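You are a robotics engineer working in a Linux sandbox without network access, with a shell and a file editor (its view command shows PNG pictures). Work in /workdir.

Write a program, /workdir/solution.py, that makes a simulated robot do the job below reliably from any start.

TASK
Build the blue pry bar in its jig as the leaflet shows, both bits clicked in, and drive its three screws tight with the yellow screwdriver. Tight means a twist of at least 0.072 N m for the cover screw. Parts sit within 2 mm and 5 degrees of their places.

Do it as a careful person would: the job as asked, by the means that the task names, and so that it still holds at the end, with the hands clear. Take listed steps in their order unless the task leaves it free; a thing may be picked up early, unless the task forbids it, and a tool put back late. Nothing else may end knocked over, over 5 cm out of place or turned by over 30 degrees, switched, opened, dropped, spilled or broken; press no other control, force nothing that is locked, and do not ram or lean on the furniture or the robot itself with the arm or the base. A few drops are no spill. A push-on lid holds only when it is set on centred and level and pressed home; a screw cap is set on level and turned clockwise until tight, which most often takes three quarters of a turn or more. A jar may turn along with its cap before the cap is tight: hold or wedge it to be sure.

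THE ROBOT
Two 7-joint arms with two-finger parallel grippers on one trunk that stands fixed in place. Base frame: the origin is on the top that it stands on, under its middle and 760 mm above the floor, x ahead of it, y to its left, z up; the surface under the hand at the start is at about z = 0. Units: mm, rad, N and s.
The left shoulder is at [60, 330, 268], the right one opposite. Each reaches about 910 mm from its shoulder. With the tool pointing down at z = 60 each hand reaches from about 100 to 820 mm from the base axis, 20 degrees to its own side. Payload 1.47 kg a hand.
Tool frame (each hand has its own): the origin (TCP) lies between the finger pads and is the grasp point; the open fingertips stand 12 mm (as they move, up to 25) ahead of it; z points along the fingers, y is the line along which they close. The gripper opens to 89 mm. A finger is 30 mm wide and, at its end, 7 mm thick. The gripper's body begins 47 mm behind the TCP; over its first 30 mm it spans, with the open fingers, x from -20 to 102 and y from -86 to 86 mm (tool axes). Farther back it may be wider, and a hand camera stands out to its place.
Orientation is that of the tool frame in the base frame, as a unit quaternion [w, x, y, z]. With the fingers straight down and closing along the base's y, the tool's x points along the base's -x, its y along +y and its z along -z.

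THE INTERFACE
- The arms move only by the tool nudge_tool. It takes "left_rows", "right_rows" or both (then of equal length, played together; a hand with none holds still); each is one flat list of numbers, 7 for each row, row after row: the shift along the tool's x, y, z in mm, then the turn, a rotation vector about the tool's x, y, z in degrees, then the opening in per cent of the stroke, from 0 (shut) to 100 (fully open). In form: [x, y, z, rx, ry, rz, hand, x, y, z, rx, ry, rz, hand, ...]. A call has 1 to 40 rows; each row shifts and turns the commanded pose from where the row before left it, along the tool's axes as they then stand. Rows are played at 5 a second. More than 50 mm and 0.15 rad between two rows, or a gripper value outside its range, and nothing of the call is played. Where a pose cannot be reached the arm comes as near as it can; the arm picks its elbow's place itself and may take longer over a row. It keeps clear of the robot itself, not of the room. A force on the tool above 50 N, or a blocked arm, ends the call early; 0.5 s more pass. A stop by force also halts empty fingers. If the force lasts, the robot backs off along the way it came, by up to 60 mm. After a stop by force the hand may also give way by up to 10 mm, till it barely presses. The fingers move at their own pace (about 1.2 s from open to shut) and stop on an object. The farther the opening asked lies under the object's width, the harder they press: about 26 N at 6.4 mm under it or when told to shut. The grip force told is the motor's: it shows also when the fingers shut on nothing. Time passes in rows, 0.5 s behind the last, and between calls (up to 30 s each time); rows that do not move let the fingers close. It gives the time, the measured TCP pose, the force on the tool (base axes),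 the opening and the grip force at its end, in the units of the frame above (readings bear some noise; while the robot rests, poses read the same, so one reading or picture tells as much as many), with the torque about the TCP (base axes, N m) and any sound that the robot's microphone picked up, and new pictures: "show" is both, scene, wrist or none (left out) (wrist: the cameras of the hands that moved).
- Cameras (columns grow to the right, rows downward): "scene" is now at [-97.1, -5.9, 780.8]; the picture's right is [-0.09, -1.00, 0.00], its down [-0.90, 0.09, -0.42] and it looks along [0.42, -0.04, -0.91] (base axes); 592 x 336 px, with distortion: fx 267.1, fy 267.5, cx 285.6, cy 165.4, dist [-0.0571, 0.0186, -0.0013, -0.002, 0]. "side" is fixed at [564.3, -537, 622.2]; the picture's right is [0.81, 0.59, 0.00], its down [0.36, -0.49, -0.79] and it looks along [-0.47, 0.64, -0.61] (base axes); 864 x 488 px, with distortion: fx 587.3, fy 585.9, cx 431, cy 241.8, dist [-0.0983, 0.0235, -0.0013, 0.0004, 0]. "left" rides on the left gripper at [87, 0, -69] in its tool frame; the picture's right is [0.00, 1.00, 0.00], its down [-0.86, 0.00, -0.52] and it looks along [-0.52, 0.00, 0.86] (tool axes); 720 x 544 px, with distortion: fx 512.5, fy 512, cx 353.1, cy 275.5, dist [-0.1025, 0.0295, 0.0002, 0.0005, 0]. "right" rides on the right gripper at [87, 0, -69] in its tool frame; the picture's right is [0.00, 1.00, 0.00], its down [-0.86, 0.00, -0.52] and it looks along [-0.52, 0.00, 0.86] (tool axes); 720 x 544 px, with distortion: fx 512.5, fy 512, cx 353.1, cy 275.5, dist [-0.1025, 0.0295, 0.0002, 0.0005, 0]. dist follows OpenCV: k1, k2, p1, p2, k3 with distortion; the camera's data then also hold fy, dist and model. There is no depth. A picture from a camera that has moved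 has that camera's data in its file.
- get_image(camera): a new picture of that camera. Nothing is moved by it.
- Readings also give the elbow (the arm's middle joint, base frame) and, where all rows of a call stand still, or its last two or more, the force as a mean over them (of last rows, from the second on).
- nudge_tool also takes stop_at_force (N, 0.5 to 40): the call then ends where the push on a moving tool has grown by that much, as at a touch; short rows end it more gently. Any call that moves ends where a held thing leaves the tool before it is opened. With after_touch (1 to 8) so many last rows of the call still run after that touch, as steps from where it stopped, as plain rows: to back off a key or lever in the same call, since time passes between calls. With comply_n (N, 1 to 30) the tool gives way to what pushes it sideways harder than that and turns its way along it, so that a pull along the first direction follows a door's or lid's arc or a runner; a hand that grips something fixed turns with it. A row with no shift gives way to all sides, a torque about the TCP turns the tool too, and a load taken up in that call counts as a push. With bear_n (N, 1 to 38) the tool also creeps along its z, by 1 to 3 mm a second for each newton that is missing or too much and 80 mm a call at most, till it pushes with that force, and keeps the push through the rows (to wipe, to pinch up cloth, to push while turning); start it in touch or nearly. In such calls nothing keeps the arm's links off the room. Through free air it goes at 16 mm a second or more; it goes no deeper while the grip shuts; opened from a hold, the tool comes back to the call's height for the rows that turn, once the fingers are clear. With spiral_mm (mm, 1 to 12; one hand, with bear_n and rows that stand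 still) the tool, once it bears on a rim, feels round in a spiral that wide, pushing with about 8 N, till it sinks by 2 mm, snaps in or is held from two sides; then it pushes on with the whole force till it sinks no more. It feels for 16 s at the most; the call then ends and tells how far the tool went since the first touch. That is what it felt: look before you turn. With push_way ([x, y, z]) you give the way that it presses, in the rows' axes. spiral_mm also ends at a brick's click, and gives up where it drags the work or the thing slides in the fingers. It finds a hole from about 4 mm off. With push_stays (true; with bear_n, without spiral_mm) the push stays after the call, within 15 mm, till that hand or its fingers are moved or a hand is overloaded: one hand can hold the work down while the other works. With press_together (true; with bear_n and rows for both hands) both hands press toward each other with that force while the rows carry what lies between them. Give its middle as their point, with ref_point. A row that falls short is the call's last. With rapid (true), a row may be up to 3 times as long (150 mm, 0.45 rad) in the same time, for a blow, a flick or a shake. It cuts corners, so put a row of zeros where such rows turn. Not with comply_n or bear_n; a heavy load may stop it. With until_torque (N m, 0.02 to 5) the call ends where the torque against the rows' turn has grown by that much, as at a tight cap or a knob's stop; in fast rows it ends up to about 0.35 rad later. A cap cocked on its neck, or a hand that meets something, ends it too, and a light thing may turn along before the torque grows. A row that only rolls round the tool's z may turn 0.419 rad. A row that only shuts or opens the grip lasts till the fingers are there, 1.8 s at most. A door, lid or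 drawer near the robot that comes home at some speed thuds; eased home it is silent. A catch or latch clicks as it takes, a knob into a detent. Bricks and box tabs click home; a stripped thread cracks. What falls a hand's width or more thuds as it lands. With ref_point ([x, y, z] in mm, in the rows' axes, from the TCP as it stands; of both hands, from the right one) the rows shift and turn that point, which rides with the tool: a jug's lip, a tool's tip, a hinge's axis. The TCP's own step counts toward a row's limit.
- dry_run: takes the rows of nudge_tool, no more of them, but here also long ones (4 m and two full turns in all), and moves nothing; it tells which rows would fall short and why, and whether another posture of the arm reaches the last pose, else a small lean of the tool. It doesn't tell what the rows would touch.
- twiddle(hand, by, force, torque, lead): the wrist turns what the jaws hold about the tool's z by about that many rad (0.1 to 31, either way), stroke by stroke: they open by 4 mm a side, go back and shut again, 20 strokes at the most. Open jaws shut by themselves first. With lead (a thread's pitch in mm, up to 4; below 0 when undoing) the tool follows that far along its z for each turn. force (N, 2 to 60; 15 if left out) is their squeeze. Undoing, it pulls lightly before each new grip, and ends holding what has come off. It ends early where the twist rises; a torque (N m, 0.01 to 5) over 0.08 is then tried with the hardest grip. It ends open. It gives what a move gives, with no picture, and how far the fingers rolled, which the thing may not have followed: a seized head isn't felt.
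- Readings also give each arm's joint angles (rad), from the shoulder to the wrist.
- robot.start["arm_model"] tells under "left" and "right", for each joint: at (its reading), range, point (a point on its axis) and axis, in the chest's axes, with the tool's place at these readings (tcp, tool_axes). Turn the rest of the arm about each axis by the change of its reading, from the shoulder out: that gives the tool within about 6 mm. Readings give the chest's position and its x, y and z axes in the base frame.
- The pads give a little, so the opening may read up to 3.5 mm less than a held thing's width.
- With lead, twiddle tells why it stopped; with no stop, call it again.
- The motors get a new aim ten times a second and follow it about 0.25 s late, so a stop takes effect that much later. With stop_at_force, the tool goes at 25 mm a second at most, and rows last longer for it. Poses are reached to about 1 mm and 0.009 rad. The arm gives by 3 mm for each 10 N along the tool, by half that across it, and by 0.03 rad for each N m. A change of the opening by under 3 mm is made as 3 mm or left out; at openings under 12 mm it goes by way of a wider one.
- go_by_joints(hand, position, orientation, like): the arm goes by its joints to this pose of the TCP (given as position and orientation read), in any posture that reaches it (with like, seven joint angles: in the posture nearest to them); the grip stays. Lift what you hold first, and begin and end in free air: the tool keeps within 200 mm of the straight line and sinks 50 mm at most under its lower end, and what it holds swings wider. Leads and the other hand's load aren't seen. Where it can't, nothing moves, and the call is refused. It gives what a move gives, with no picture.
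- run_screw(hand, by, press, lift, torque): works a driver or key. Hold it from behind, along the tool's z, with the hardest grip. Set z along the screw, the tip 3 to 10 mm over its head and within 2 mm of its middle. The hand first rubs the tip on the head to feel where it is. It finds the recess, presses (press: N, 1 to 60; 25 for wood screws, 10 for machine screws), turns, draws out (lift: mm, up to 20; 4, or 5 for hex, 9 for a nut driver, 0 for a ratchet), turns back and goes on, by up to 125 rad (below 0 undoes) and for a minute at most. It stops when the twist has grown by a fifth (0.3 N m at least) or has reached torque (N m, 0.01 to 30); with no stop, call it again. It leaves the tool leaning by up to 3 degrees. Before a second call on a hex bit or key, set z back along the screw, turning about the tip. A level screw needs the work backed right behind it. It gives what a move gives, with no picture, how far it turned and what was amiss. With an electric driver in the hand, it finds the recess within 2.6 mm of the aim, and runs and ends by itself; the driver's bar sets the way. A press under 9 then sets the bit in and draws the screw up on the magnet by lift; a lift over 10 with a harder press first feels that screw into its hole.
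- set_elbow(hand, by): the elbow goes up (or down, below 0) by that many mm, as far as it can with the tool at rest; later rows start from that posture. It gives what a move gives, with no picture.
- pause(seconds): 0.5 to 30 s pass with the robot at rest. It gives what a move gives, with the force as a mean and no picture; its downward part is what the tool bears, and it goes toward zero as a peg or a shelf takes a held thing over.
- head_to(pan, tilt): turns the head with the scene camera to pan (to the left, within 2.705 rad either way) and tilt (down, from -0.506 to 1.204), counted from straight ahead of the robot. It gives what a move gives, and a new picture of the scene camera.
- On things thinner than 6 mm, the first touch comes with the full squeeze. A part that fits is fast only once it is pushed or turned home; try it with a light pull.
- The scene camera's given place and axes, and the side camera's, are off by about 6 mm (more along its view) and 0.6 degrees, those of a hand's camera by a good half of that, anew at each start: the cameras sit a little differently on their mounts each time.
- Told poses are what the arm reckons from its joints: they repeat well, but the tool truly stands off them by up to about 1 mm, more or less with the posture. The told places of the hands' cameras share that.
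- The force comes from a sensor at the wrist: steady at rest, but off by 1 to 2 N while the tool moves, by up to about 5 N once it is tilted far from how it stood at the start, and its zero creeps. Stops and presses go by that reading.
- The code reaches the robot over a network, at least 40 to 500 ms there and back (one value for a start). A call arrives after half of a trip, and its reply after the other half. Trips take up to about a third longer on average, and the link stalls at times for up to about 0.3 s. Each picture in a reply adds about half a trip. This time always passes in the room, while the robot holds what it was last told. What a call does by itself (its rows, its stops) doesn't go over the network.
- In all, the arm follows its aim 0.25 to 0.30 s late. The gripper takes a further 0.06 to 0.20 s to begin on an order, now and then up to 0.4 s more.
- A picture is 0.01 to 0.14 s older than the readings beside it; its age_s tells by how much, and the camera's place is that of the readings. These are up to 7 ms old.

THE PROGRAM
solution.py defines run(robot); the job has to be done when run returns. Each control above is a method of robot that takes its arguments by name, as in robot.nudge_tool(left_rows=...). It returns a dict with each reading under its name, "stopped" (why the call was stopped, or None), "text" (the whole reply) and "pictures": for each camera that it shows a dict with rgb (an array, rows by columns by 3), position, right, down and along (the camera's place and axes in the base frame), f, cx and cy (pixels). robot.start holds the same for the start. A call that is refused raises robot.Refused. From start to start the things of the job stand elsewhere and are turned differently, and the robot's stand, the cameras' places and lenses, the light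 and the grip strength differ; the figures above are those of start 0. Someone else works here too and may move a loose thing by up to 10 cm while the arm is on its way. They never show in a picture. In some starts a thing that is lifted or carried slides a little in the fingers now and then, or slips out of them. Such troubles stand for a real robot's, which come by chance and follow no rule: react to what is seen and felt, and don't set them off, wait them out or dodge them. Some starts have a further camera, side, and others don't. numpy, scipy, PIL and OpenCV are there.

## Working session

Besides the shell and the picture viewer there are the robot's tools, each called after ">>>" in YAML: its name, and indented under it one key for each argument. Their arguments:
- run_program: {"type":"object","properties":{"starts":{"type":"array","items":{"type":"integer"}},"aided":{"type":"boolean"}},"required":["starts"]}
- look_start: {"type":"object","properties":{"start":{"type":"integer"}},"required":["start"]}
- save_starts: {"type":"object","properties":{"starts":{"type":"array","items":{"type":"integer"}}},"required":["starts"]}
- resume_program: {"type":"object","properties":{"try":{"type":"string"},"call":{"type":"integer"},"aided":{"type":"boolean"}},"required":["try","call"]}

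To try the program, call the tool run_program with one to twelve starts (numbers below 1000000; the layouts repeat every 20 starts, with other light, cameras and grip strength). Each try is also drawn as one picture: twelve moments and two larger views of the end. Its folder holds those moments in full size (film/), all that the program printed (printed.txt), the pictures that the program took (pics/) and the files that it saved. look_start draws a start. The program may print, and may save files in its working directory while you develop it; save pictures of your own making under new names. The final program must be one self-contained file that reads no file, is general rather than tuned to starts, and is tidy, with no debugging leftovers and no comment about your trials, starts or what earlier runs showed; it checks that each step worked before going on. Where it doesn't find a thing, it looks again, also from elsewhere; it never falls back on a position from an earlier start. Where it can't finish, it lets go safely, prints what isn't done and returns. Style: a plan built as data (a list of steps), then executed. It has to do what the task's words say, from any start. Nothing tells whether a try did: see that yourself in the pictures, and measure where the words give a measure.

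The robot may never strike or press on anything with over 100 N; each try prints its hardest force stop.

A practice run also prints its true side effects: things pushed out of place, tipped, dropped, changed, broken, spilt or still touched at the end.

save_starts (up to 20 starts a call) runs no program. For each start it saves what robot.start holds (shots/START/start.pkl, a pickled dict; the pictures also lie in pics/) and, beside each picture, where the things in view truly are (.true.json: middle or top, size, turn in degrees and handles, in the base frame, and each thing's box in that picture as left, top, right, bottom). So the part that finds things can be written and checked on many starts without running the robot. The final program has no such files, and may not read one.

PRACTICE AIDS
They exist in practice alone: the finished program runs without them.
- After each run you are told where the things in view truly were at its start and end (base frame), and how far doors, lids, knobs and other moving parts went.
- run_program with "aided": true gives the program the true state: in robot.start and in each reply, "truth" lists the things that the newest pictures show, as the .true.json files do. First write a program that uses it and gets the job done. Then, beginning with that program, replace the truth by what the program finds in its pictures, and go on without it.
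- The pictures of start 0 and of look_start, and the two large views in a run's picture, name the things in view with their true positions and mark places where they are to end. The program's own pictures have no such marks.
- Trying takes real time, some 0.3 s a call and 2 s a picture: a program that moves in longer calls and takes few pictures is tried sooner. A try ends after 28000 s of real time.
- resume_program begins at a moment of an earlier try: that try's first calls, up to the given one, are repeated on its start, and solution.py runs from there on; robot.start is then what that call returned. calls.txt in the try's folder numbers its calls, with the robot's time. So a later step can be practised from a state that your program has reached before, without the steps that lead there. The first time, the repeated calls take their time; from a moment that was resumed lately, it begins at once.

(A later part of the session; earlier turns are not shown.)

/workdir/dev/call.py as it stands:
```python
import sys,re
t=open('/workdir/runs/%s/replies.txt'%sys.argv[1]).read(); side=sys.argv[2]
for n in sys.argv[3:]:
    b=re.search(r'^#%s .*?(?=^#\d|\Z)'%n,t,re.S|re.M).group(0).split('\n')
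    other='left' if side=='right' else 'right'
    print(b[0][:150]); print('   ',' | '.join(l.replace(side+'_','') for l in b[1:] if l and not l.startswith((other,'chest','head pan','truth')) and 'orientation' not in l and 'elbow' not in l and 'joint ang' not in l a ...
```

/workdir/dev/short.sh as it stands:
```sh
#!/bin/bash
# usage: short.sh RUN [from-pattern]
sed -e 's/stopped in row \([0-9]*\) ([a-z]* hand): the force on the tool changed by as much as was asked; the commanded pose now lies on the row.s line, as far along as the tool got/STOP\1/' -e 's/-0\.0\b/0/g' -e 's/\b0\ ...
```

View /tmp/a.png

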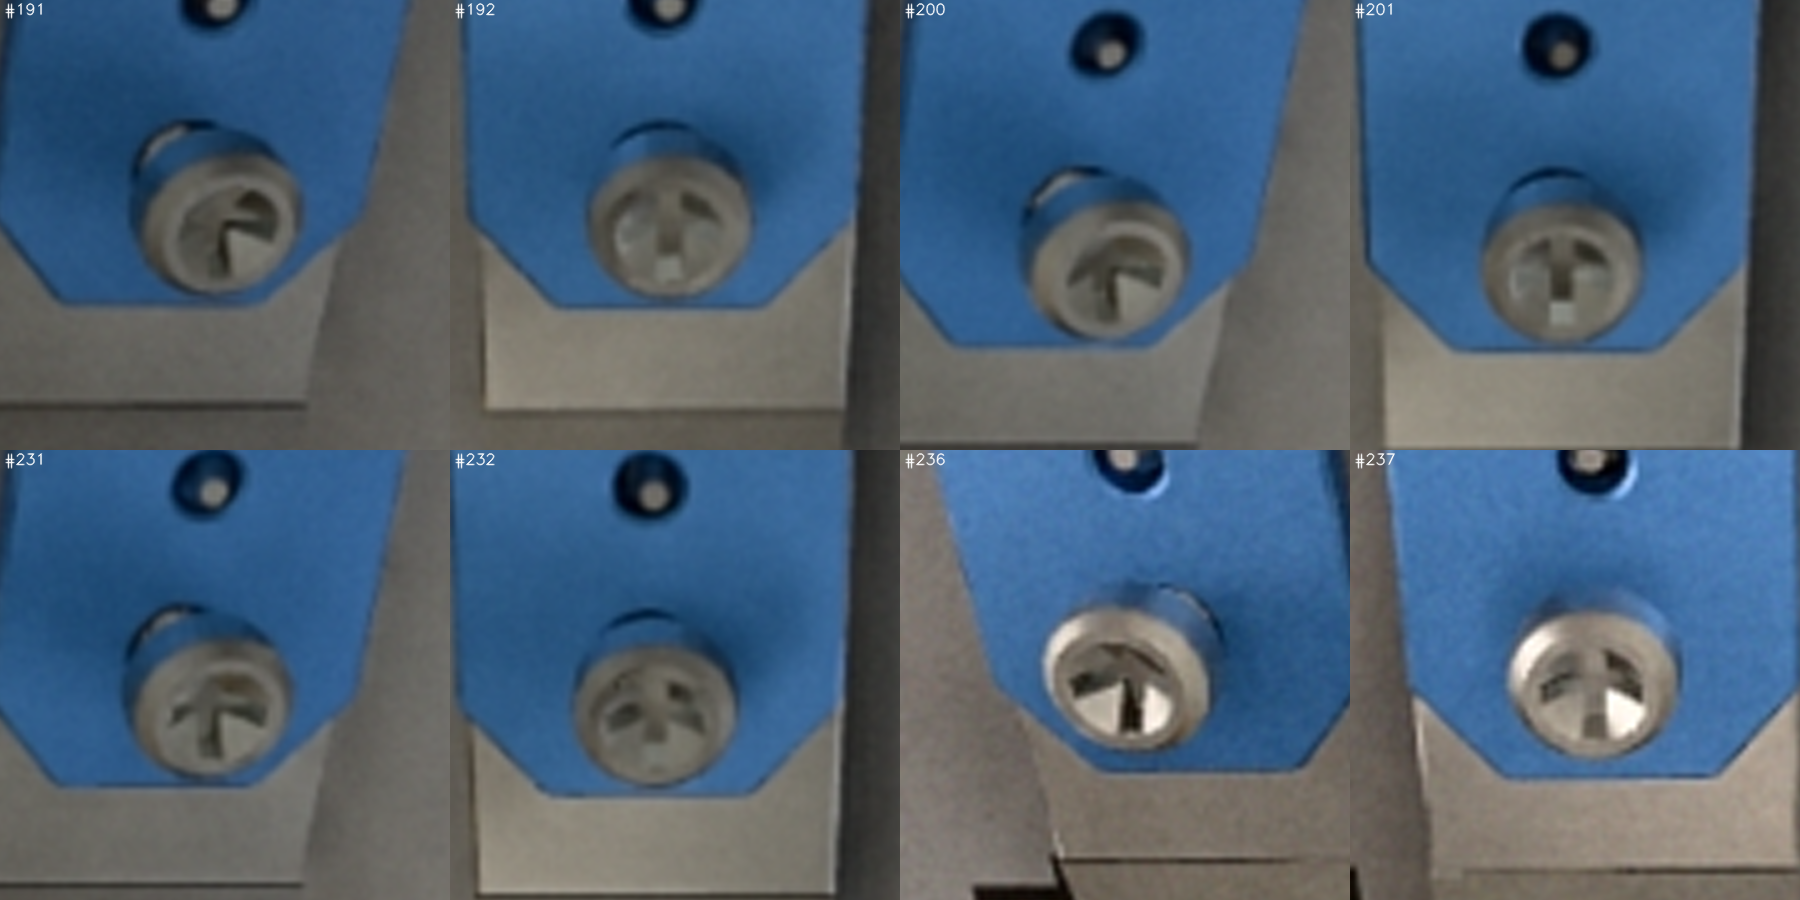

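```bash
cd /workdir; dev/short.sh 037_start410 'step 3' 190 | grep -v "hover off" | head -130 | awk 'NR<=62 || /TROUBLE|step 1[2-9]/ || NR>95'
```

```text
#17 == step 3 make_room cpu 4
#17 shift None
#20 aside [150.0 -510.0 16.0|0 0 0] 5.6745987
#20 screwdriver survey 0.99 [262.5 -271.1 10.0|-0.1 0.4 -92.1] 0.55 [255.8 -367.9 8.0|0 -0.2 90.4] 0.13 [178.4 -64.9 9.0|0 0 97.5] 0.12 [159.3 -62.5 27.7|0 0.2 82.9]
#21   first 0.66 [263.3 -268.5 17.7|0 0.7 -91.7]
#22   second 0.62 [263.1 -267.6 18.1|0 2.6 -91.8]
#25 TROUBLE a finger met something at the screwdriver
#32 jig 1.39 [167.7 -280.2 1.0|0.5 0.1 95.5] 0.96 [167.7 -280.3 1.0|0.5 0.1 95.5]
#32 shift None
#35 aside [150.0 -465.0 16.0|0 0 0] 2.865799
#35 screwdriver survey 0.82 [263.1 -271.1 9.8|-0.1 0.7 -92.2] 0.35 [252.4 -373.9 9.3|0 0.1 80.6] 0.27 [336.6 -228.3 18.9|0 0.1 -154.2] 0.23 [344.2 -296.5 22.5|0 0.1 163.4]
#36   first 0.69 [263.2 -268.6 17.7|0 0.8 -91.8] 0.23 [252.1 -366.3 11.3|0 0.1 80.5]
#37   second 0.64 [263.2 -268.1 18.6|0 2.4 -91.9]
#41   gripped 0.22 33.60 [-0.2, 0.4, 0.4] [261.9 -309.5 32.8|-179.8 -0.2 -92.1]
#51 shift [60.0, 0, 0]
#51 slide right [98.7 0 28.5|180.0 -20.0 180.0] 19.76
#52   jig 0.91 [167.8 -278.3 0.3|0 0 95.5]
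#57   slid 2.72 [-5.7, -0.4, -8.1] 66.40 None
#61   jig 0.91 [219.3 -282.1 0.3|0 0 92.1]
#61 shift [16.0, 0, 0]
#67 slide left [50.0 0 24.5|180.0 0 180.0] 41.32
#68   jig 0.94 [217.7 -282.5 -0.3|0 0 92.2]
#73   slid 7.45 [-8.8, 3.2, 1.8] 65.90 None
#77   jig 0.95 [225.3 -282.0 0.2|0 0 90.7]
#77 == step 4 note_bench cpu 28
#87 == step 5 ('back plate',) cpu 28
#87 back plate survey 0.98 [195.4 17.3 5.8|-0.1 0.4 -93.1] 0.52 [199.2 12.6 24.5|0 0 86.9] 0.50 [199.3 -0.8 23.3|0.1 0 -93.0]
#92   hand left 86.89 8.96
#93   first 0.54 [193.8 15.5 11.7|0 0.2 -92.0] 0.38 [282.4 -14.7 27.9|0 -0.1 89.9]
#94   second 0.17 [194.9 17.2 14.7|-0.1 1.3 -92.3]
#94 TROUBLE the back plate is not where it was
#101 jig 1.17 [225.2 -281.6 0.5|0.1 -0.1 91.0] 0.79 [224.9 -281.4 0.8|0.2 -0.1 90.8]
#101 back plate survey 1.12 [196.4 21.9 27.6|-0.1 0.1 -93.6] 0.89 [196.7 22.6 17.7|0.2 -0.4 86.4] 0.59 [192.4 -37.3 0.6|0 -0.1 86.3] 0.43 [199.5 73.4 9.3|0 -0.1 -93.7]
#101   hand left -93.70 9.21
#102   first 0.62 [200.4 3.0 33.7|0 0.2 -91.9] 0.48 [194.5 18.1 12.9|0 -0.1 -91.8]
#102   hand left 88.09 9.21
#103   first 0.56 [189.6 11.7 -0.1|-0.1 -0.6 -91.4] 0.36 [205.8 40.6 41.6|-0.2 0.2 88.4]
#104   second 0.18 [194.0 17.5 11.5|0 -0.7 -91.4]
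#104 TROUBLE the back plate is not where it was
#111 jig 1.34 [227.0 -282.1 0.1|0.4 0.2 90.6] 0.94 [227.0 -282.1 0.1|0.4 0.1 90.6]
#113   jig 0.66 [224.9 -281.5 -0.5|0 -0.3 90.7]
#113   placed 0.10 0.19 [0.4 -0.2 4.4|0 -0.1 0.1] [0.4 -0.2 4.4|0 -0.1 0.1]
#123 back plate rummaged 0.16 [196.0 18.6 8.8|-1.5 0.3 -93.3] 0.16 [196.0 18.4 8.6|-0.2 0 -93.2] 0.14 [196.5 18.4 17.4|179.9 -0.2 -93.2] 0.14 [196.5 18.4 17.4|179.9 0.1 -93.2]
#123   grip 152 left 24.75 [195.0 -10.5 33.3|178.5 0.3 -93.3] 22.00 12 2.00 True True
#131   close 0.49 [195.7 19.8 15.6|2.4 6.0 -93.9] 0.40 [195.7 19.4 18.8|0.1 3.1 -93.7] 0.39 [195.6 19.4 16.2|-0.9 0.4 -93.6]
#131   grip 419 left 28.76 [192.7 -11.2 35.4|-177.6 6.0 -93.9] 22.00 12 5.00 True False
#134 TROUBLE a finger met something at the back plate
#141 jig 1.28 [225.6 -282.4 0.4|0.6 0.1 90.7] 0.93 [225.6 -282.4 0.4|0.6 0.1 90.7]
#143   jig 0.88 [224.9 -282.2 0.3|0 0 90.6]
#143   placed 0.12 0.19 [0.5 0.1 4.2|0 0 0.1] [0.5 0.1 4.2|0 0 0.1]
#153 back plate rummaged 0.20 [197.5 19.1 15.4|-0.2 1.5 -93.4] 0.19 [197.5 19.2 15.1|-0.1 0.2 -93.2] 0.18 [197.6 17.7 21.1|179.5 -0.1 -93.1] 0.18 [196.9 26.4 5.9|-0.1 -1.0 -93.0]
#153   grip 445 left 19.88 [196.2 -4.3 37.9|179.8 1.5 -93.4] 22.00 12 3.50 True False
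#161   close 0.48 [195.7 19.8 16.5|1.4 4.7 -93.9] 0.45 [195.7 19.5 18.1|0.2 4.0 -93.8] 0.37 [195.7 19.4 16.9|-0.8 0.3 -93.5]
#161   grip 312 left 16.61 [198.1 56.3 41.5|-180.0 0 -93.9] 22.09 12 4.60 False False
#165   gripped 0.85 22.10 [-0.3, -0.3, -0.1] [198.4 56.0 42.4|179.9 0.1 -94.0]
#180 back plate rummaged 0.46 [204.9 -30.4 15.4|-1.0 -0.1 -89.9] 0.45 [204.9 -30.3 15.5|-0.6 -0.8 -89.9] 0.41 [205.1 -29.6 22.7|-2.6 3.5 -90.1] 0.37 [204.5 -25.5 12.5|-2.5 0.9 -90.0]
#180   grip 373 left 27.60 [205.3 -28.8 40.5|-179.0 0.1 90.1] 22.00 12 2.00 True True
#188   close 0.60 [203.4 -30.2 15.5|0.1 -0.1 -89.9] 0.59 [203.6 -30.2 15.9|1.8 0.1 -90.0] 0.39 [203.5 -30.3 19.5|179.7 -0.1 -89.9]
#188   grip 474 left 32.10 [203.4 -28.5 37.6|179.9 0.1 90.1] 22.00 12 5.50 True False
#192   gripped 0.99 22.10 [0.3, -0.2, -0.7] [203.4 -28.4 38.5|180.0 0.2 89.8]
#195   held 0.77 [-0.2 0 0|0 0.2 -0.4] 22.10
#195   jig 0.75 [225.0 -282.2 -0.3|0 0 90.7]
#240   hand left 91.00 4.35
#241   first 0.72 [162.0 -46.0 19.7|0 -0.1 89.3] 0.38 [161.2 -47.8 18.0|0 0 -93.1]
#242   second 0.70 [162.0 -46.1 18.9|-0.1 -0.1 89.5]
#242   rests [162.0 -46.0 19.2|-0.1 -0.1 89.2]
#245   gripped 0.52 7.10 [0.6, -0.2, -1.1] [161.9 -49.3 41.1|179.9 0.1 89.0]
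#248   held 0.70 [0.1 0 0|0 0 0] 7.10
#248   jig 0.55 [225.5 -281.7 -0.2|0.1 0.1 90.9]
#250   short 0.09 [0.3, -0.1, -1.0] None [-0.4 -0.2 -0.4|0 -0.1 0.3]
#254   jig 0.64 [225.5 -281.4 -0.4|0.1 0.1 90.5]
#254   placed 0.56 1.00 [-0.7 0.1 2.1|0.1 0 0.4] [0.2 -0.4 2.1|0.1 0 0.8]
#254 == step 10 ('green bit',) cpu 170
#255   jig 0.60 [225.6 -281.3 -0.7|0.1 0 90.4]
#255   offset -1.54
#258   regrip 7.10 [-0.3 0.1 -0.8|0.3 -0.1 -0.2]
#266   shifted 1.54 7.10 [1.7, -0.3, -0.3]
#269   jig 0.67 [225.4 -281.3 -0.2|0.1 0 90.5]
#269   offset 0.38
#273 HEARD heard: snap
#273   press [0.6, 3.7, 10.9] [0.7 -0.3 5.7|0.2 0 0] None True
#274 == step 11 ('cover plate',) cpu 171
#274 cover plate survey 1.83 [288.6 -30.0 16.4|0 0.4 -90.2] 0.81 [288.6 -35.7 15.9|0 -0.1 89.8] 0.68 [288.1 -79.0 6.6|-0.1 0 89.7] 0.47 [224.8 -298.7 17.6|0 0.7 91.0]
#274   hand left 89.84 -14.50
#275   first 0.96 [288.1 -30.3 15.2|-0.1 -0.1 -90.2] 0.45 [287.9 -80.3 15.4|0 -0.2 90.0]
#276   second 0.91 [288.0 -30.2 15.3|-0.1 -0.1 -90.1]
#279   gripped 0.66 22.10 [0.5, 0.1, -1.0] [287.7 -30.6 38.8|179.8 0 89.8]
#282   held 0.72 [0.5 0 -0.1|0 -0.3 -0.1] 22.10
#282   jig 0.66 [225.4 -281.7 0.3|0 -0.1 90.6]
#284   short 0.97 [0.4, 0.3, -1.4] STOP7 [0.6 0 -2.8|-0.2 0 0]
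#288   jig 0.68 [225.1 -282.3 0.5|0 0 90.6]
#288   placed 0.78 0.97 [-0.1 -0.2 0.1|-0.1 0.4 0.1] [-0.6 0.2 0.1|-0.1 0.4 0.4]
#288 == step 12 ('clip',) cpu 177
#288 clip survey 1.31 [163.0 46.6 18.0|0.1 -0.1 -89.6] 0.98 [163.5 41.2 18.0|0 0 85.7]
#288 shift [12.0, 0, 0]
#288 slide left [0 0 24.5|180.0 0 180.0] 17.63
#289   jig 0.78 [225.0 -282.1 0|0 -0.1 90.5]
```

```bash
cd /workdir; dev/short.sh 037_start410 'step 12' 190 | head -62; python3 dev/call.py 037_start410 right 24 25 | cut -c1-420;  python3 dev/call.py 037_start410 left 294 328 329 360 | cut -c1-620
```

```text
#288 == step 12 ('clip',) cpu 177
#288 clip survey 1.31 [163.0 46.6 18.0|0.1 -0.1 -89.6] 0.98 [163.5 41.2 18.0|0 0 85.7]
#288 shift [12.0, 0, 0]
#288 slide left [0 0 24.5|180.0 0 180.0] 17.63
#289   jig 0.78 [225.0 -282.1 0|0 -0.1 90.5]
#294   slid 10.45 [-8.0, 0.7, -4.4] 65.90 None
#298   jig 0.77 [226.1 -281.5 -0.7|-0.1 -0.1 89.8]
#298 TROUBLE the jig met something
#305 jig 1.23 [226.7 -281.3 -1.3|0.2 0 89.8] 0.90 [226.8 -281.3 -1.5|0.1 0 89.9]
#305 clip survey 1.43 [162.1 48.5 17.1|0 0.2 -90.0] 1.09 [162.9 44.9 18.1|0 0 87.4]
#305 shift [12.0, 0, 0]
#305 slide left [0 0 24.5|180.0 0 180.0] 20.04
#306   jig 0.76 [226.4 -281.7 0.1|0 -0.1 89.8]
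#311   slid 9.51 [-8.8, 3.4, -1.8] 65.90 None
#315   jig 0.76 [229.3 -281.1 -0.7|-0.1 -0.2 89.3]
#315   hand left -90.04 -0.44
#316   first 0.63 [162.3 47.8 17.0|-0.1 -0.3 -89.1] 0.27 [158.8 43.0 5.8|0 0.1 86.5]
#317   second 0.83 [161.7 48.4 16.0|-0.1 -0.3 -89.9]
#317   rests [161.7 48.4 16.0|-0.1 -0.3 -90.2]
#320   gripped -0.81 10.70 [0.4, -0.2, 0.8] [161.6 34.5 41.6|-179.8 0.3 -90.2]
#323   held 0.70 [-1.6 0 -2.0|0 0.1 0] 10.70
#323   jig 0.67 [229.6 -282.9 -0.4|-0.1 0 89.6]
#324   hover off [0.3 -0.3 0.5|0.2 0 0.3]
#325   short -0.54 [0.8, 0.2, -0.5] STOP6 [-0.3 0 1.0|0.2 0 0.3]
#329 TROUBLE the left hand stopped short: out of reach
#336 jig 0.89 [229.1 -281.9 -0.4|0.3 0.2 89.2] 0.88 [229.1 -281.9 -0.6|0.3 0.3 89.2]
#338   jig 0.68 [229.5 -281.7 0.1|0 0 89.2]
#338   placed 0.62 0.94 [0.6 -0.3 0.2|0.1 0.3 0.1] [0 -0.3 0.2|0.1 0.3 0.5]
#338 == step 13 note_bench cpu 210
#348 == step 14 ('rear screw',) cpu 210
#348 screw survey 1.67 [162.6 -107.7 9.0|0 0 0] 1.67 [163.1 -79.6 9.0|0 0 0] 1.55 [143.8 -146.5 9.0|0 0 0] 0.39 [290.0 -321.2 0|0 0 0]
#353   hand left 0.00 3.48
#354   first 1.00 [139.4 -146.6 0|0 0 0] 0.91 [157.6 -104.3 0|0 0 0]
#355   second 0.61 [161.2 -107.2 9.8|0 0 0]
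#355   rests [161.4 -107.2 10.0|0 0 0]
#358   gripped 0.24 8.80 [0.6, -0.2, -0.4] [161.5 -106.9 45.9|180.0 0 -0.1]
#360 TROUBLE the left hand stopped short: out of reach
#370 jig 0.89 [230.1 -282.3 0.1|-0.1 0.3 89.4] 0.89 [230.1 -282.2 0.3|-0.1 0.3 89.4]
#370 screw survey 1.23 [144.4 -145.6 9.0|0 0 0] 1.19 [162.1 -79.5 9.0|0 0 0] 0.97 [162.9 -108.2 9.0|0 0 0] 0.42 [208.3 221.4 0|0 0 0]
#370   hand left 30.00 2.72
#371   first 1.00 [141.4 -150.0 0|0 0 0]
#372   second 0.53 [143.7 -145.9 9.1|0 0 30.0]
#372   rests [143.3 -146.4 8.1|0 0 30.0]
#375   gripped 0.26 8.80 [0.7, -0.4, -0.4] [143.8 -146.2 44.0|179.9 0.3 30.0]
#377 TROUBLE the left hand stopped short: out of reach
#387 jig 0.88 [229.7 -281.8 0.3|0.2 0.2 89.3] 0.87 [229.7 -281.8 0.3|0.2 0.2 89.3]
#387 screw survey 1.38 [146.0 -146.2 9.0|0 0 0] 1.16 [162.7 -107.8 9.0|0 0 0] 0.86 [162.2 -79.0 9.0|0 0 0] 0.36 [289.2 95.1 9.0|0 0 0]
#387   hand left -150.00 3.31
#388   first 0.81 [148.7 -147.0 0|0 0 0] 0.80 [168.1 -104.4 0|0 0 0]
#389   second 0.70 [145.5 -147.2 7.9|0 0 -150.0]
#389   rests [145.4 -147.2 8.0|0 0 -150.0]
#392   gripped -0.68 8.80 [0.9, -0.2, -0.5] [145.6 -147.5 42.9|179.8 0.1 -150.0]
#394 TROUBLE the left hand stopped short: out of reach
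#396 TROUBLE the left hand stopped short: out of reach
#398 TROUBLE the left hand stopped short: out of reach
#400 TROUBLE the left hand stopped short: out of reach
#402 TROUBLE the left hand stopped short: out of reach
#404 TROUBLE the left hand stopped short: out of reach
#404 == step 15 recover cpu 220
#406 TROUBLE the left hand stopped short: out of reach
#408 TROUBLE the left hand stopped short: out of reach
#410 TROUBLE the left hand stopped short: out of reach
#24 nudge_tool {'right_rows': '2 rows, last [0.0, 0.0, 0.0, 0.0, 0.0, 0.0, 50.6]'}
    time_s: 77.5 | position: [261.9, -309.0, 48.2] | wrist_force: [0.1, 0.0, 0.1] | wrist_torque: [0.01, 0.01, 0.01] | finger_gap: 44.7 | grip_force: 0.1 | right joints allow a turn about the tool's z of: [0.0, -4.538]
#25 nudge_tool {'right_rows': '15 rows, last [0.0, 0.0, 0.0, 0.0, -0.0, 0.0, 50.6]', 'stop_at_force': 4}
    time_s: 81.2 | position: [261.8, -308.9, 48.2] | wrist_force: [-0.1, 0.0, 0.1] | wrist_torque: [0.01, -0.01, 0.0] | finger_gap: 44.7 | grip_force: 0.0 | right joints allow a turn about the tool's z of: [0.0, -4.538]
#294 nudge_tool {'left_rows': '6 rows, last [0.0, 0.0, 0.0, 0.0, 0.0, 0.0, 0.0]', 'stop_at_force': 20}
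    time_s: 893.8 | position: [226.6, -282.0, 25.0] | wrist_force: [-8.0, 0.7, -4.4] | wrist_torque: [-0.16, -0.09, -0.02] | finger_gap: 65.9 | grip_force: 27.4 | left joints allow a turn about the tool's z of: [3.316, -3.665]
#328 nudge_tool {'left_rows': '5 rows, last [0.0, 0.0, 0.0, 0.0, 0.0, 0.0, 100.0]', 'show': 'wrist'}
    time_s: 979.8 | position: [274.0, -344.6, 94.5] | wrist_force: [0.7, -0.1, -0.9] | mean force: [0.9, -0.19, -0.51] | wrist_torque: [-0.01, 0.11, 0.01] | finger_gap: 88.8 | grip_force: 0.1 | left joints allow a turn about the tool's z of: [6.109, -0.349]
#329 nudge_tool {'left_rows': '3 rows, last [0.0, 0.0, 0.0, 0.0, 0.0, 0.0, 100.0]', 'show': 'wrist'}
    time_s: 981.0 | position: [243.4, -352.5, 94.6] | wrist_force: [0.9, -0.3, -0.8] | wrist_torque: [0.02, 0.12, 0.01] | finger_gap: 88.8 | grip_force: 0.0 | left hand out of reach, approached as far as the arm can: row 2 (row 2: the arm would meet the other arm; short by 15.0 mm and 0.0 rad) | left joints allow a turn about the tool's z of: [6.109, -0.175]
#360 nudge_tool {'left_rows': '15 rows, last [0.0, 0.0, 0.0, 0.0, 0.0, 0.0, 0.0]'}
    time_s: 1064.2 | position: [230.8, -345.8, 91.6] | wrist_force: [0.4, 0.4, -0.7] | wrist_torque: [-0.08, 0.04, 0.02] | finger_gap: 8.8 | grip_force: 27.5 | left hand out of reach, approached as far as the arm can: row 13 (row 13: the arm would meet the other arm; short by 17.0 mm and 0.087 rad) | left joints allow a turn about the tool's z of: [2.269, -0.175]
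```

View /workdir/runs/037_start410/film.png

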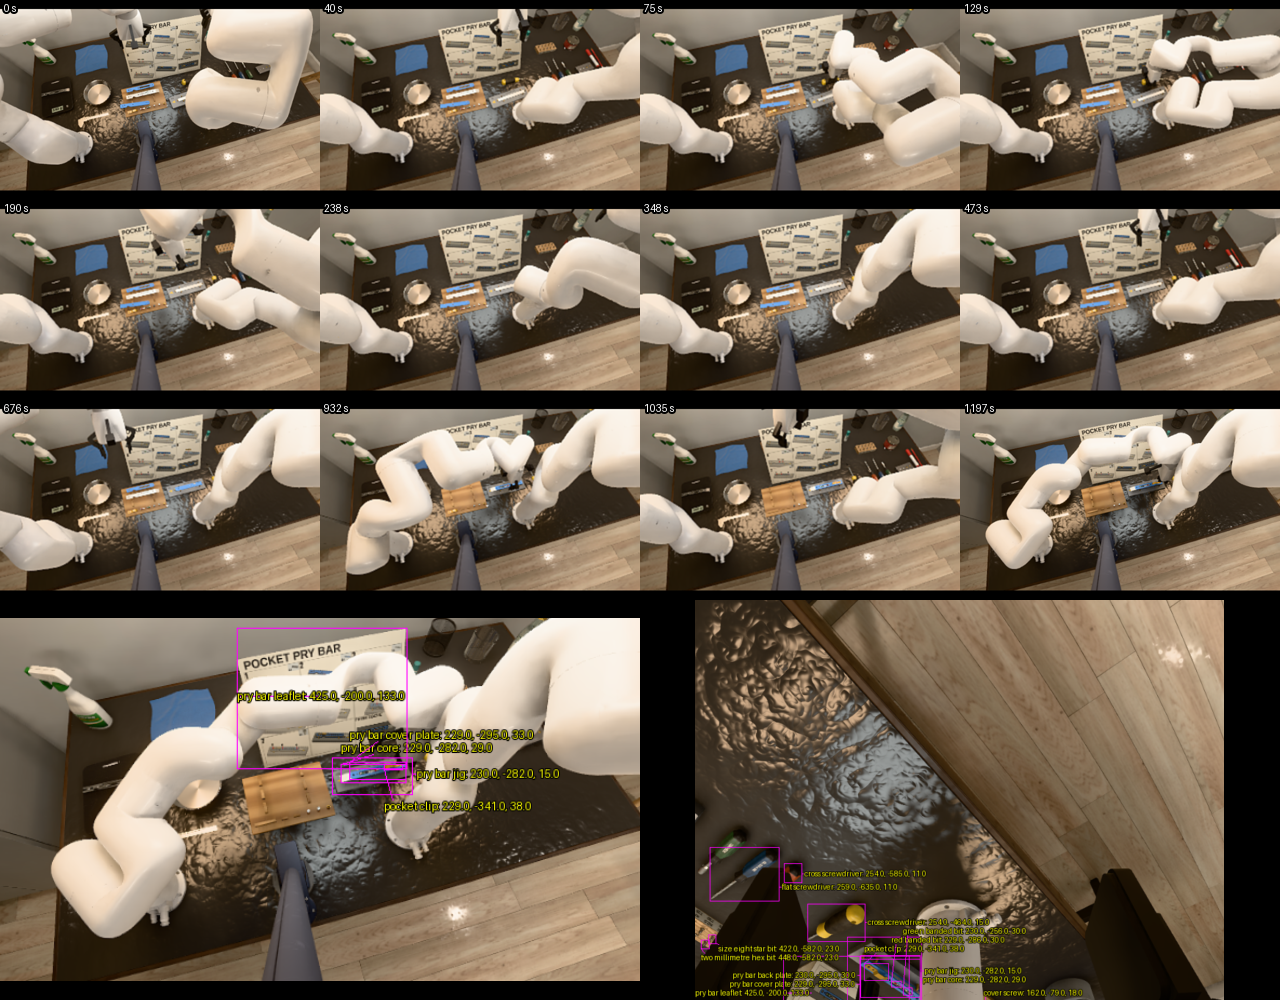

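```bash
cd /workdir; python3 dev/call.py 037_start410 right 22 23 26 27 38 39 40 | cut -c1-330;  python3 dev/call.py 037_start410 left 71 72 73 74 75 292 293 295 296 | cut -c1-330; grep -A22 "^#24 " runs/037_start410/replies.txt | grep -i "right_joint\|right_elbow"; grep -h " slid \| slide \|shift " runs/037_*/dbg.txt
```

```text
#22 nudge_tool {'right_rows': '3 rows, last [0.0, 0.0, 0.0, 0.0, 0.0, 0.0, 58.5]', 'show': 'wrist'}
    time_s: 74.6 | position: [262.3, -302.2, 80.4] | wrist_force: [0.0, -0.3, 0.2] | wrist_torque: [0.04, -0.01, 0.0] | finger_gap: 52.1 | grip_force: 0.1 | right joints allow a turn about the tool's z of: [0.0, -5.585]
#23 nudge_tool {'right_rows': '2 rows, last [0.0, 0.0, 0.0, 0.0, 0.0, 0.0, 58.5]'}
    time_s: 75.8 | position: [262.0, -308.8, 82.5] | wrist_force: [0.0, 0.2, 0.2] | wrist_torque: [-0.02, 0.0, -0.01] | finger_gap: 52.1 | grip_force: 0.0 | right joints allow a turn about the tool's z of: [0.0, -5.585]
#26 nudge_tool {'right_rows': '2 rows, last [0.0, 0.0, 0.0, 0.0, 0.0, 0.0, 59.3]'}
    time_s: 82.5 | position: [261.8, -309.0, 48.1] | wrist_force: [0.2, 0.1, 0.1] | mean force: [-0.06, -0.02, 0.13] | wrist_torque: [-0.01, 0.03, 0.0] | finger_gap: 52.7 | grip_force: 0.1 | right joints allow a turn about the tool's z of: [0.0, -4.538]
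#27 nudge_tool {'right_rows': '5 rows, last [0.0, 0.0, 0.0, 0.0, 0.0, 0.0, 59.3]'}
    time_s: 84.2 | position: [261.5, -308.9, 78.4] | wrist_force: [0.0, -0.3, -0.4] | wrist_torque: [0.04, -0.01, -0.01] | finger_gap: 52.7 | grip_force: 0.2 | right joints allow a turn about the tool's z of: [0.524, -5.585]
#38 nudge_tool {'right_rows': '2 rows, last [0.0, 0.0, 0.0, 0.0, 0.0, 0.0, 58.5]'}
    time_s: 122.8 | position: [261.7, -309.5, 82.1] | wrist_force: [0.1, 0.0, 0.2] | wrist_torque: [0.01, 0.01, -0.01] | finger_gap: 52.1 | grip_force: 0.0 | right joints allow a turn about the tool's z of: [0.349, -5.585]
#39 nudge_tool {'right_rows': '2 rows, last [0.0, 0.0, 0.0, 0.0, 0.0, 0.0, 50.6]'}
    time_s: 125.3 | position: [262.0, -309.8, 48.1] | wrist_force: [-0.2, -0.1, 0.2] | wrist_torque: [0.01, -0.03, 0.0] | finger_gap: 44.7 | grip_force: 0.0 | right joints allow a turn about the tool's z of: [1.047, -5.585]
#40 nudge_tool {'right_rows': '15 rows, last [0.0, 0.0, 0.0, -0.0, -0.0, 0.0, 50.6]', 'stop_at_force': 4}
    time_s: 129.0 | position: [261.9, -309.7, 32.8] | wrist_force: [-0.2, 0.0, 0.2] | wrist_torque: [0.01, -0.03, -0.01] | finger_gap: 44.7 | grip_force: 0.0 | right joints allow a turn about the tool's z of: [1.047, -5.585]
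#71 nudge_tool {'left_rows': '2 rows, last [0.0, 0.0, 0.0, 0.0, 0.0, 0.0, 0.0]'}
    time_s: 215.0 | position: [215.6, -233.2, 25.1] | wrist_force: [-0.3, 0.1, -0.2] | mean force: [-0.14, -0.21, 0.16] | wrist_torque: [-0.37, -0.08, -0.01] | finger_gap: 65.9 | grip_force: 27.8 | left joints allow a turn about the tool's z of: [3.316, -3.84]
#72 nudge_tool {'left_rows': '3 rows, last [0.0, 0.0, 0.0, 0.0, 0.0, 0.0, 0.0]'}
    time_s: 216.3 | position: [215.6, -233.2, 25.1] | wrist_force: [0.4, -3.4, -6.4] | wrist_torque: [-0.4, -0.18, -0.03] | finger_gap: 65.9 | grip_force: 27.8 | left joints allow a turn about the tool's z of: [3.316, -3.84]
#73 nudge_tool {'left_rows': '8 rows, last [0.0, 0.0, 0.0, 0.0, 0.0, -0.0, 0.0]', 'stop_at_force': 20}
    time_s: 218.6 | position: [224.3, -232.5, 25.2] | wrist_force: [-8.8, 3.2, 1.8] | wrist_torque: [0.15, -0.09, -0.65] | finger_gap: 65.9 | grip_force: 27.8 | left joints allow a turn about the tool's z of: [3.316, -3.84]
#74 nudge_tool {'left_rows': '2 rows, last [0.0, 0.0, 0.0, 0.0, 0.0, 0.0, 0.0]'}
    time_s: 219.7 | position: [224.7, -232.5, 25.2] | wrist_force: [-7.5, 0.5, -2.9] | wrist_torque: [0.38, -0.09, -0.31] | finger_gap: 65.9 | grip_force: 27.6 | left joints allow a turn about the tool's z of: [3.316, -3.84]
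#75 nudge_tool {'left_rows': '2 rows, last [0.0, 0.0, 0.0, 0.0, 0.0, 0.0, 90.0]'}
    time_s: 222.5 | position: [224.7, -232.5, 25.2] | wrist_force: [-0.7, 0.4, -0.5] | mean force: [-0.82, 0.31, -0.38] | wrist_torque: [-0.06, -0.1, 0.0] | finger_gap: 79.6 | grip_force: 0.0 | left joints allow a turn about the tool's z of: [3.316, -3.84]
#292 nudge_tool {'left_rows': '2 rows, last [0.0, 0.0, 0.0, 0.0, 0.0, 0.0, 0.0]'}
    time_s: 890.6 | position: [225.4, -282.1, 25.1] | wrist_force: [3.2, -1.4, -0.6] | mean force: [2.06, -0.59, -0.56] | wrist_torque: [0.05, 0.13, -0.04] | finger_gap: 65.9 | grip_force: 28.2 | left joints allow a turn about the tool's z of: [0.873, -3.665]
#293 nudge_tool {'left_rows': '3 rows, last [0.0, 0.0, 0.0, 0.0, 0.0, 0.0, 0.0]'}
    time_s: 892.0 | position: [225.4, -282.1, 25.1] | wrist_force: [4.1, -6.3, -8.0] | wrist_torque: [-0.04, 0.09, -0.09] | finger_gap: 65.9 | grip_force: 27.9 | left joints allow a turn about the tool's z of: [0.873, -3.665]
#295 nudge_tool {'left_rows': '2 rows, last [0.0, 0.0, 0.0, 0.0, 0.0, 0.0, 0.0]'}
    time_s: 894.9 | position: [226.9, -281.9, 25.0] | wrist_force: [-8.0, 0.0, -4.5] | wrist_torque: [-0.06, -0.07, -0.07] | finger_gap: 65.9 | grip_force: 27.5 | left joints allow a turn about the tool's z of: [3.316, -3.665]
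#296 nudge_tool {'left_rows': '2 rows, last [0.0, 0.0, 0.0, 0.0, 0.0, 0.0, 90.0]'}
    time_s: 896.8 | position: [226.9, -281.9, 24.9] | wrist_force: [1.0, -0.1, -0.6] | mean force: [1.02, -0.07, -0.64] | wrist_torque: [-0.02, 0.13, 0.0] | finger_gap: 79.6 | grip_force: 0.1 | left joints allow a turn about the tool's z of: [0.873, -3.665]
right_joint angles: [-0.14, -0.642, 0.419, 3.161, 0.424, 0.623, 1.452]
right_elbow: [-72.9, -290.0, 531.0]
#18 shift [36.0, 28.0, 0.0]
#23 slide left [-6.7 0.0 28.5|180.0 -20.0 0.0] 25.72
#29   slid 5.08 [-5.3, -1.0, -3.0] 66.10 None
#587 slide left [-6.7 0.0 28.5|180.0 -20.0 0.0] 62.79
#593   slid 36.17 [-1.8, -1.1, -0.1] 66.10 stopped in row 6 (left hand): the force on the tool changed by as much as was asked; the commanded pose now lies on the row's line, as far along as the tool got
#604 slide left [-6.7 0.0 28.5|180.0 -20.0 0.0] 53.67
#610   slid 14.46 [0.1, -3.7, -0.2] 66.10 stopped in row 13 (left hand): the force on the tool changed by as much as was asked; the commanded pose now lies on the row's line, as far along as the tool got
#17 shift None
#36 shift [52.0, 4.0, 0.0]
#36 slide right [-56.7 0.0 28.5|180.0 -20.0 0.0] 28.38
#42   slid 2.03 [-3.4, 0.0, -11.3] 65.90 None
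#374 slide left [-56.7 0.0 28.5|180.0 -20.0 0.0] 42.25
#380   slid 5.72 [4.9, 3.6, -3.8] 65.90 None
#17 shift None
#32 shift None
#51 shift [60.0, 0.0, 0.0]
#51 slide right [98.7 -0.0 28.5|180.0 -20.0 180.0] 19.76
#57   slid 2.72 [-5.7, -0.4, -8.1] 66.40 None
#61 shift [16.0, 0.0, 0.0]
#67 slide left [50.0 0.0 24.5|180.0 0.0 180.0] 41.32
#73   slid 7.45 [-8.8, 3.2, 1.8] 65.90 None
#288 shift [12.0, 0.0, 0.0]
#288 slide left [0.0 0.0 24.5|180.0 0.0 180.0] 17.63
#294   slid 10.45 [-8.0, 0.7, -4.4] 65.90 None
#305 shift [12.0, 0.0, 0.0]
#305 slide left [0.0 0.0 24.5|180.0 0.0 180.0] 20.04
#311   slid 9.51 [-8.8, 3.4, -1.8] 65.90 None
#18 shift None
#37 shift [48.0, 12.0, 0.0]
#42 slide left [-50.0 0.0 24.5|180.0 0.0 0.0] 19.27
#48   slid 6.40 [-3.8, 2.2, -4.4] 66.00 None
#428 slide left [-56.7 0.0 28.5|180.0 -20.0 0.0] 63.98
#434   slid 10.31 [7.5, 5.0, -3.9] 66.00 None
#18 shift [40.0, 40.0, 0.0]
#18 slide right [-56.7 0.0 28.5|180.0 -20.0 0.0] 27.05
#24   slid 2.26 [-3.1, -2.5, -9.3] 66.10 None
#454 slide left [-56.7 0.0 28.5|180.0 -20.0 0.0] 69.88
#460   slid 44.08 [-0.8, -5.9, -1.6] 66.10 stopped in row 8 (left hand): the force on the tool changed by as much as was asked; the commanded pose now lies on the row's line, as far along as the tool got
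#471 slide left [-56.7 0.0 28.5|180.0 -20.0 0.0] 66.63
#477   slid 32.01 [-2.6, 1.3, 0.3] 66.10 stopped in row 9 (left hand): the force on the tool changed by as much as was asked; the commanded pose now lies on the row's line, as far along as the tool got
```

```bash
cd /workdir; python3 dev/call.py 037_start402 left 27 28 29 30 590 591 592 593 594 608 609 610 611| cut -c1-230;  python3 dev/call.py 037_start415 right 22 23 24 25 | cut -c1-230; python3 dev/call.py 037_start415 left 458 459 460 461 | cut -c1-230; dev/short.sh 037_start402 'step 20' | head -14; dev/short.sh 037_start415 'step 20' | head -24
```

```text
#27 nudge_tool {'left_rows': '2 rows, last [0.0, 0.0, 0.0, 0.0, 0.0, 0.0, 0.0]'}
    time_s: 82.1 | position: [197.8, -250.5, 29.2] | wrist_force: [-1.8, 2.2, 3.1] | mean force: [-0.06, -0.01, 0.66] | wrist_torque: [0.12, -0.53, 0.19] | finger_gap: 66.1 | grip_force: 22.5 | left joints allow a turn about the t
#28 nudge_tool {'left_rows': '3 rows, last [0.0, 0.0, 0.0, 0.0, 0.0, 0.0, 0.0]'}
    time_s: 83.5 | position: [197.7, -250.4, 29.2] | wrist_force: [1.8, -3.6, -6.8] | wrist_torque: [0.27, 0.21, -0.06] | finger_gap: 66.1 | grip_force: 22.2 | left joints allow a turn about the tool's z of: [3.491, -4.014]
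#29 nudge_tool {'left_rows': '20 rows, last [0.0, 0.0, 0.0, 0.0, -0.0, -0.0, 0.0]', 'stop_at_force': 20}
    time_s: 88.3 | position: [228.2, -223.6, 29.7] | wrist_force: [-5.3, -1.0, -3.0] | wrist_torque: [0.01, 0.43, -0.22] | finger_gap: 66.1 | grip_force: 23.3 | left joints allow a turn about the tool's z of: [3.491, -4.189]
#30 nudge_tool {'left_rows': '2 rows, last [0.0, 0.0, 0.0, 0.0, 0.0, 0.0, 0.0]'}
    time_s: 89.5 | position: [228.3, -223.5, 29.7] | wrist_force: [-4.2, -2.3, -4.9] | mean force: [-5.2, -2.34, -4.76] | wrist_torque: [-0.08, 0.44, -0.16] | finger_gap: 66.1 | grip_force: 22.5 | left joints allow a turn about th
#590 nudge_tool {'left_rows': '14 rows, last [0.0, 0.0, 0.0, -0.0, 0.0, 0.0, 90.0]', 'stop_at_force': 5}
    time_s: 2129.9 | position: [227.8, -224.8, 28.0] | wrist_force: [-0.5, -0.7, -0.4] | wrist_torque: [0.1, -0.08, 0.0] | finger_gap: 79.4 | grip_force: 0.0 | left joints allow a turn about the tool's z of: [3.491, -4.189]
#591 nudge_tool {'left_rows': '2 rows, last [0.0, 0.0, 0.0, 0.0, 0.0, 0.0, 0.0]'}
    time_s: 2132.0 | position: [228.3, -224.9, 28.2] | wrist_force: [-2.9, 1.4, 2.5] | mean force: [-0.46, -0.58, 0.38] | wrist_torque: [0.13, -0.53, 0.28] | finger_gap: 66.1 | grip_force: 22.8 | left joints allow a turn about the
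#592 nudge_tool {'left_rows': '3 rows, last [0.0, 0.0, 0.0, 0.0, 0.0, 0.0, 0.0]'}
    time_s: 2133.4 | position: [228.2, -224.8, 28.1] | wrist_force: [-0.1, -2.5, -5.9] | wrist_torque: [0.0, -0.19, 0.31] | finger_gap: 66.1 | grip_force: 22.5 | left joints allow a turn about the tool's z of: [3.491, -4.189]
#593 nudge_tool {'left_rows': '18 rows, last [0.0, 0.0, 0.0, 0.0, 0.0, 0.0, 0.0]', 'stop_at_force': 20}
    time_s: 2135.4 | position: [224.4, -227.4, 28.2] | wrist_force: [-1.8, -1.1, -0.1] | wrist_torque: [0.05, 0.1, -0.05] | finger_gap: 66.1 | grip_force: 22.6 | left joints allow a turn about the tool's z of: [3.491, -4.189] | st
#594 nudge_tool {'left_rows': '2 rows, last [0.0, 0.0, 0.0, 0.0, 0.0, 0.0, 0.0]'}
    time_s: 2136.6 | position: [224.4, -227.4, 28.1] | wrist_force: [-5.1, -0.2, -0.3] | wrist_torque: [0.1, -0.4, -0.11] | finger_gap: 66.1 | grip_force: 22.4 | left joints allow a turn about the tool's z of: [3.491, -4.189]
#608 nudge_tool {'left_rows': '2 rows, last [0.0, 0.0, 0.0, 0.0, 0.0, 0.0, 0.0]'}
    time_s: 2172.3 | position: [224.4, -225.2, 28.7] | wrist_force: [2.1, -3.6, -0.3] | mean force: [-0.28, -0.68, 0.16] | wrist_torque: [0.11, 0.26, 0.06] | finger_gap: 66.1 | grip_force: 23.0 | left joints allow a turn about the
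#609 nudge_tool {'left_rows': '3 rows, last [0.0, 0.0, 0.0, 0.0, 0.0, 0.0, 0.0]'}
    time_s: 2173.7 | position: [224.4, -225.2, 28.6] | wrist_force: [1.3, -3.9, -7.1] | wrist_torque: [-0.02, 0.15, 0.04] | finger_gap: 66.1 | grip_force: 22.9 | left joints allow a turn about the tool's z of: [3.491, -4.189]
#610 nudge_tool {'left_rows': '16 rows, last [0.0, 0.0, 0.0, -0.0, -0.0, 0.0, 0.0]', 'stop_at_force': 20}
    time_s: 2177.1 | position: [208.8, -240.3, 28.3] | wrist_force: [0.1, -3.7, -0.2] | wrist_torque: [0.03, 0.36, -0.02] | finger_gap: 66.1 | grip_force: 22.8 | left joints allow a turn about the tool's z of: [3.491, -4.189] | st
#611 nudge_tool {'left_rows': '2 rows, last [0.0, 0.0, 0.0, 0.0, 0.0, 0.0, 0.0]'}
    time_s: 2178.3 | position: [208.8, -240.2, 28.3] | wrist_force: [-2.4, -3.8, -0.4] | wrist_torque: [0.26, -0.45, -0.02] | finger_gap: 66.1 | grip_force: 22.5 | left joints allow a turn about the tool's z of: [3.491, -4.189]
#22 nudge_tool {'right_rows': '2 rows, last [0.0, 0.0, 0.0, 0.0, 0.0, 0.0, 0.0]'}
    time_s: 70.9 | position: [147.6, -134.4, 28.6] | wrist_force: [-1.6, 0.1, -0.2] | mean force: [-1.91, -0.07, 0.78] | wrist_torque: [0.13, 0.38, -0.01] | finger_gap: 66.1 | grip_force: 25.1 | right joints allow a turn about the
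#23 nudge_tool {'right_rows': '3 rows, last [0.0, 0.0, 0.0, 0.0, 0.0, 0.0, 0.0]'}
    time_s: 72.2 | position: [147.3, -134.7, 28.8] | wrist_force: [0.1, 2.7, -9.4] | wrist_torque: [0.0, 0.16, -0.06] | finger_gap: 66.1 | grip_force: 24.6 | right joints allow a turn about the tool's z of: [1.222, -5.934]
#24 nudge_tool {'right_rows': '24 rows, last [0.0, 0.0, 0.0, 0.0, 0.0, 0.0, 0.0]', 'stop_at_force': 20}
    time_s: 77.7 | position: [187.1, -97.7, 29.2] | wrist_force: [-3.1, -2.5, -9.3] | wrist_torque: [-0.13, -0.11, -0.49] | finger_gap: 66.1 | grip_force: 24.8 | right joints allow a turn about the tool's z of: [1.222, -5.76]
#25 nudge_tool {'right_rows': '2 rows, last [0.0, 0.0, 0.0, 0.0, 0.0, 0.0, 0.0]'}
    time_s: 78.8 | position: [187.2, -97.7, 29.2] | wrist_force: [-2.9, -2.5, -9.3] | wrist_torque: [-0.08, -0.02, -0.51] | finger_gap: 66.1 | grip_force: 24.7 | right joints allow a turn about the tool's z of: [1.222, -5.76]
#458 nudge_tool {'left_rows': '2 rows, last [0.0, 0.0, 0.0, 0.0, 0.0, 0.0, 0.0]'}
    time_s: 1796.0 | position: [187.5, -99.0, 28.4] | wrist_force: [-2.3, -0.8, -0.6] | mean force: [-1.26, -0.1, -0.04] | wrist_torque: [-0.27, -0.25, 0.48] | finger_gap: 66.1 | grip_force: 24.3 | left joints allow a turn about t
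#459 nudge_tool {'left_rows': '3 rows, last [0.0, 0.0, 0.0, 0.0, 0.0, 0.0, 0.0]'}
    time_s: 1797.3 | position: [188.0, -98.7, 28.3] | wrist_force: [-1.9, 1.0, -2.6] | wrist_torque: [0.37, 0.15, -0.06] | finger_gap: 66.1 | grip_force: 24.2 | left joints allow a turn about the tool's z of: [3.665, -4.363]
#460 nudge_tool {'left_rows': '23 rows, last [0.0, 0.0, 0.0, -0.0, 0.0, 0.0, 0.0]', 'stop_at_force': 20}
    time_s: 1799.4 | position: [180.6, -105.3, 28.2] | wrist_force: [-0.8, -5.9, -1.6] | wrist_torque: [-0.28, 0.41, 0.31] | finger_gap: 66.1 | grip_force: 24.6 | left joints allow a turn about the tool's z of: [3.665, -4.363] | s
#461 nudge_tool {'left_rows': '2 rows, last [0.0, 0.0, 0.0, 0.0, 0.0, 0.0, 0.0]'}
    time_s: 1800.5 | position: [181.1, -105.0, 28.3] | wrist_force: [-3.2, -1.3, -0.6] | wrist_torque: [-0.32, -0.17, 0.15] | finger_gap: 66.1 | grip_force: 24.1 | left joints allow a turn about the tool's z of: [3.665, -4.363]
#579 == step 20 slide_jig_back cpu 125
#587 slide left [-6.7 0 28.5|180.0 -20.0 0] 62.79
#588   jig 0.66 [227.8 -230.7 -0.4|0 0 -91.1]
#593   slid 36.17 [-1.8, -1.1, -0.1] 66.10 STOP6
#597   jig 0.66 [223.9 -233.0 -0.5|0 0 -91.2]
#597 TROUBLE the jig met something
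#604 jig 1.18 [221.7 -232.0 0.1|-0.9 0.2 -91.1] 0.80 [221.7 -232.0 0|-1.0 0.1 -91.1]
#604 slide left [-6.7 0 28.5|180.0 -20.0 0] 53.67
#605   jig 0.66 [224.2 -232.7 0.1|0 0 -91.2]
#610   slid 14.46 [0.1, -3.7, -0.2] 66.10 STOP13
#614   jig 0.64 [208.3 -246.4 0.7|0 0 -91.5]
#614 == step 21 return_driver cpu 137
#618 meeting right 48.81 [266.0 -23.6 205.5|-180.0 -47.2 80.0]
#623   driver 0.61 [-1.5 0.2 -0.2|0 -0.5 -0.1]
#451 == step 20 slide_jig_back cpu 78
#454 slide left [-56.7 0 28.5|180.0 -20.0 0] 69.88
#455   jig 0.61 [187.5 -156.0 -0.4|0 0.1 -90.0]
#460   slid 44.08 [-0.8, -5.9, -1.6] 66.10 STOP8
#464   jig 0.63 [182.2 -161.5 0.5|-0.1 0.1 -89.3]
#464 TROUBLE the jig met something
#471 jig 1.15 [183.2 -161.4 0.4|-0.3 -0.1 -89.3] 0.77 [183.3 -161.2 0.7|-0.4 0 -89.3]
#471 slide left [-56.7 0 28.5|180.0 -20.0 0] 66.63
#472   jig 0.61 [181.8 -161.4 0.5|0 0.1 -89.4]
#477   slid 32.01 [-2.6, 1.3, 0.3] 66.10 STOP9
#481   jig 0.63 [172.8 -168.9 0.2|-0.1 0 -88.3]
#481 TROUBLE the jig met something
#488 jig 1.18 [173.5 -167.9 1.6|-1.0 0.3 -88.2] 0.80 [173.5 -167.9 1.6|-1.0 0.4 -88.2]
#488 == step 21 return_driver cpu 94
#491 meeting right 53.15 [266.0 -23.3 204.2|-180.0 -45.6 80.0]
#496   driver 0.70 [-0.3 0.2 0.4|0 0.1 -0.5]
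#499   taken 28.10 [-0.3, -0.2, 0]
#515 screwdriver survey 1.24 [284.2 -114.5 14.6|-0.1 0.7 -101.6] 0.36 [270.8 -217.6 9.5|0 0 88.0] 0.31 [255.2 -212.3 26.6|0 0.7 71.2] 0.22 [103.8 -97.6 23.5|0 -0.4 5.1]
#515   home [0 7.1 -3.3|0 -2.0 -1.2]
#515 == step 22 clear_hands cpu 96
```

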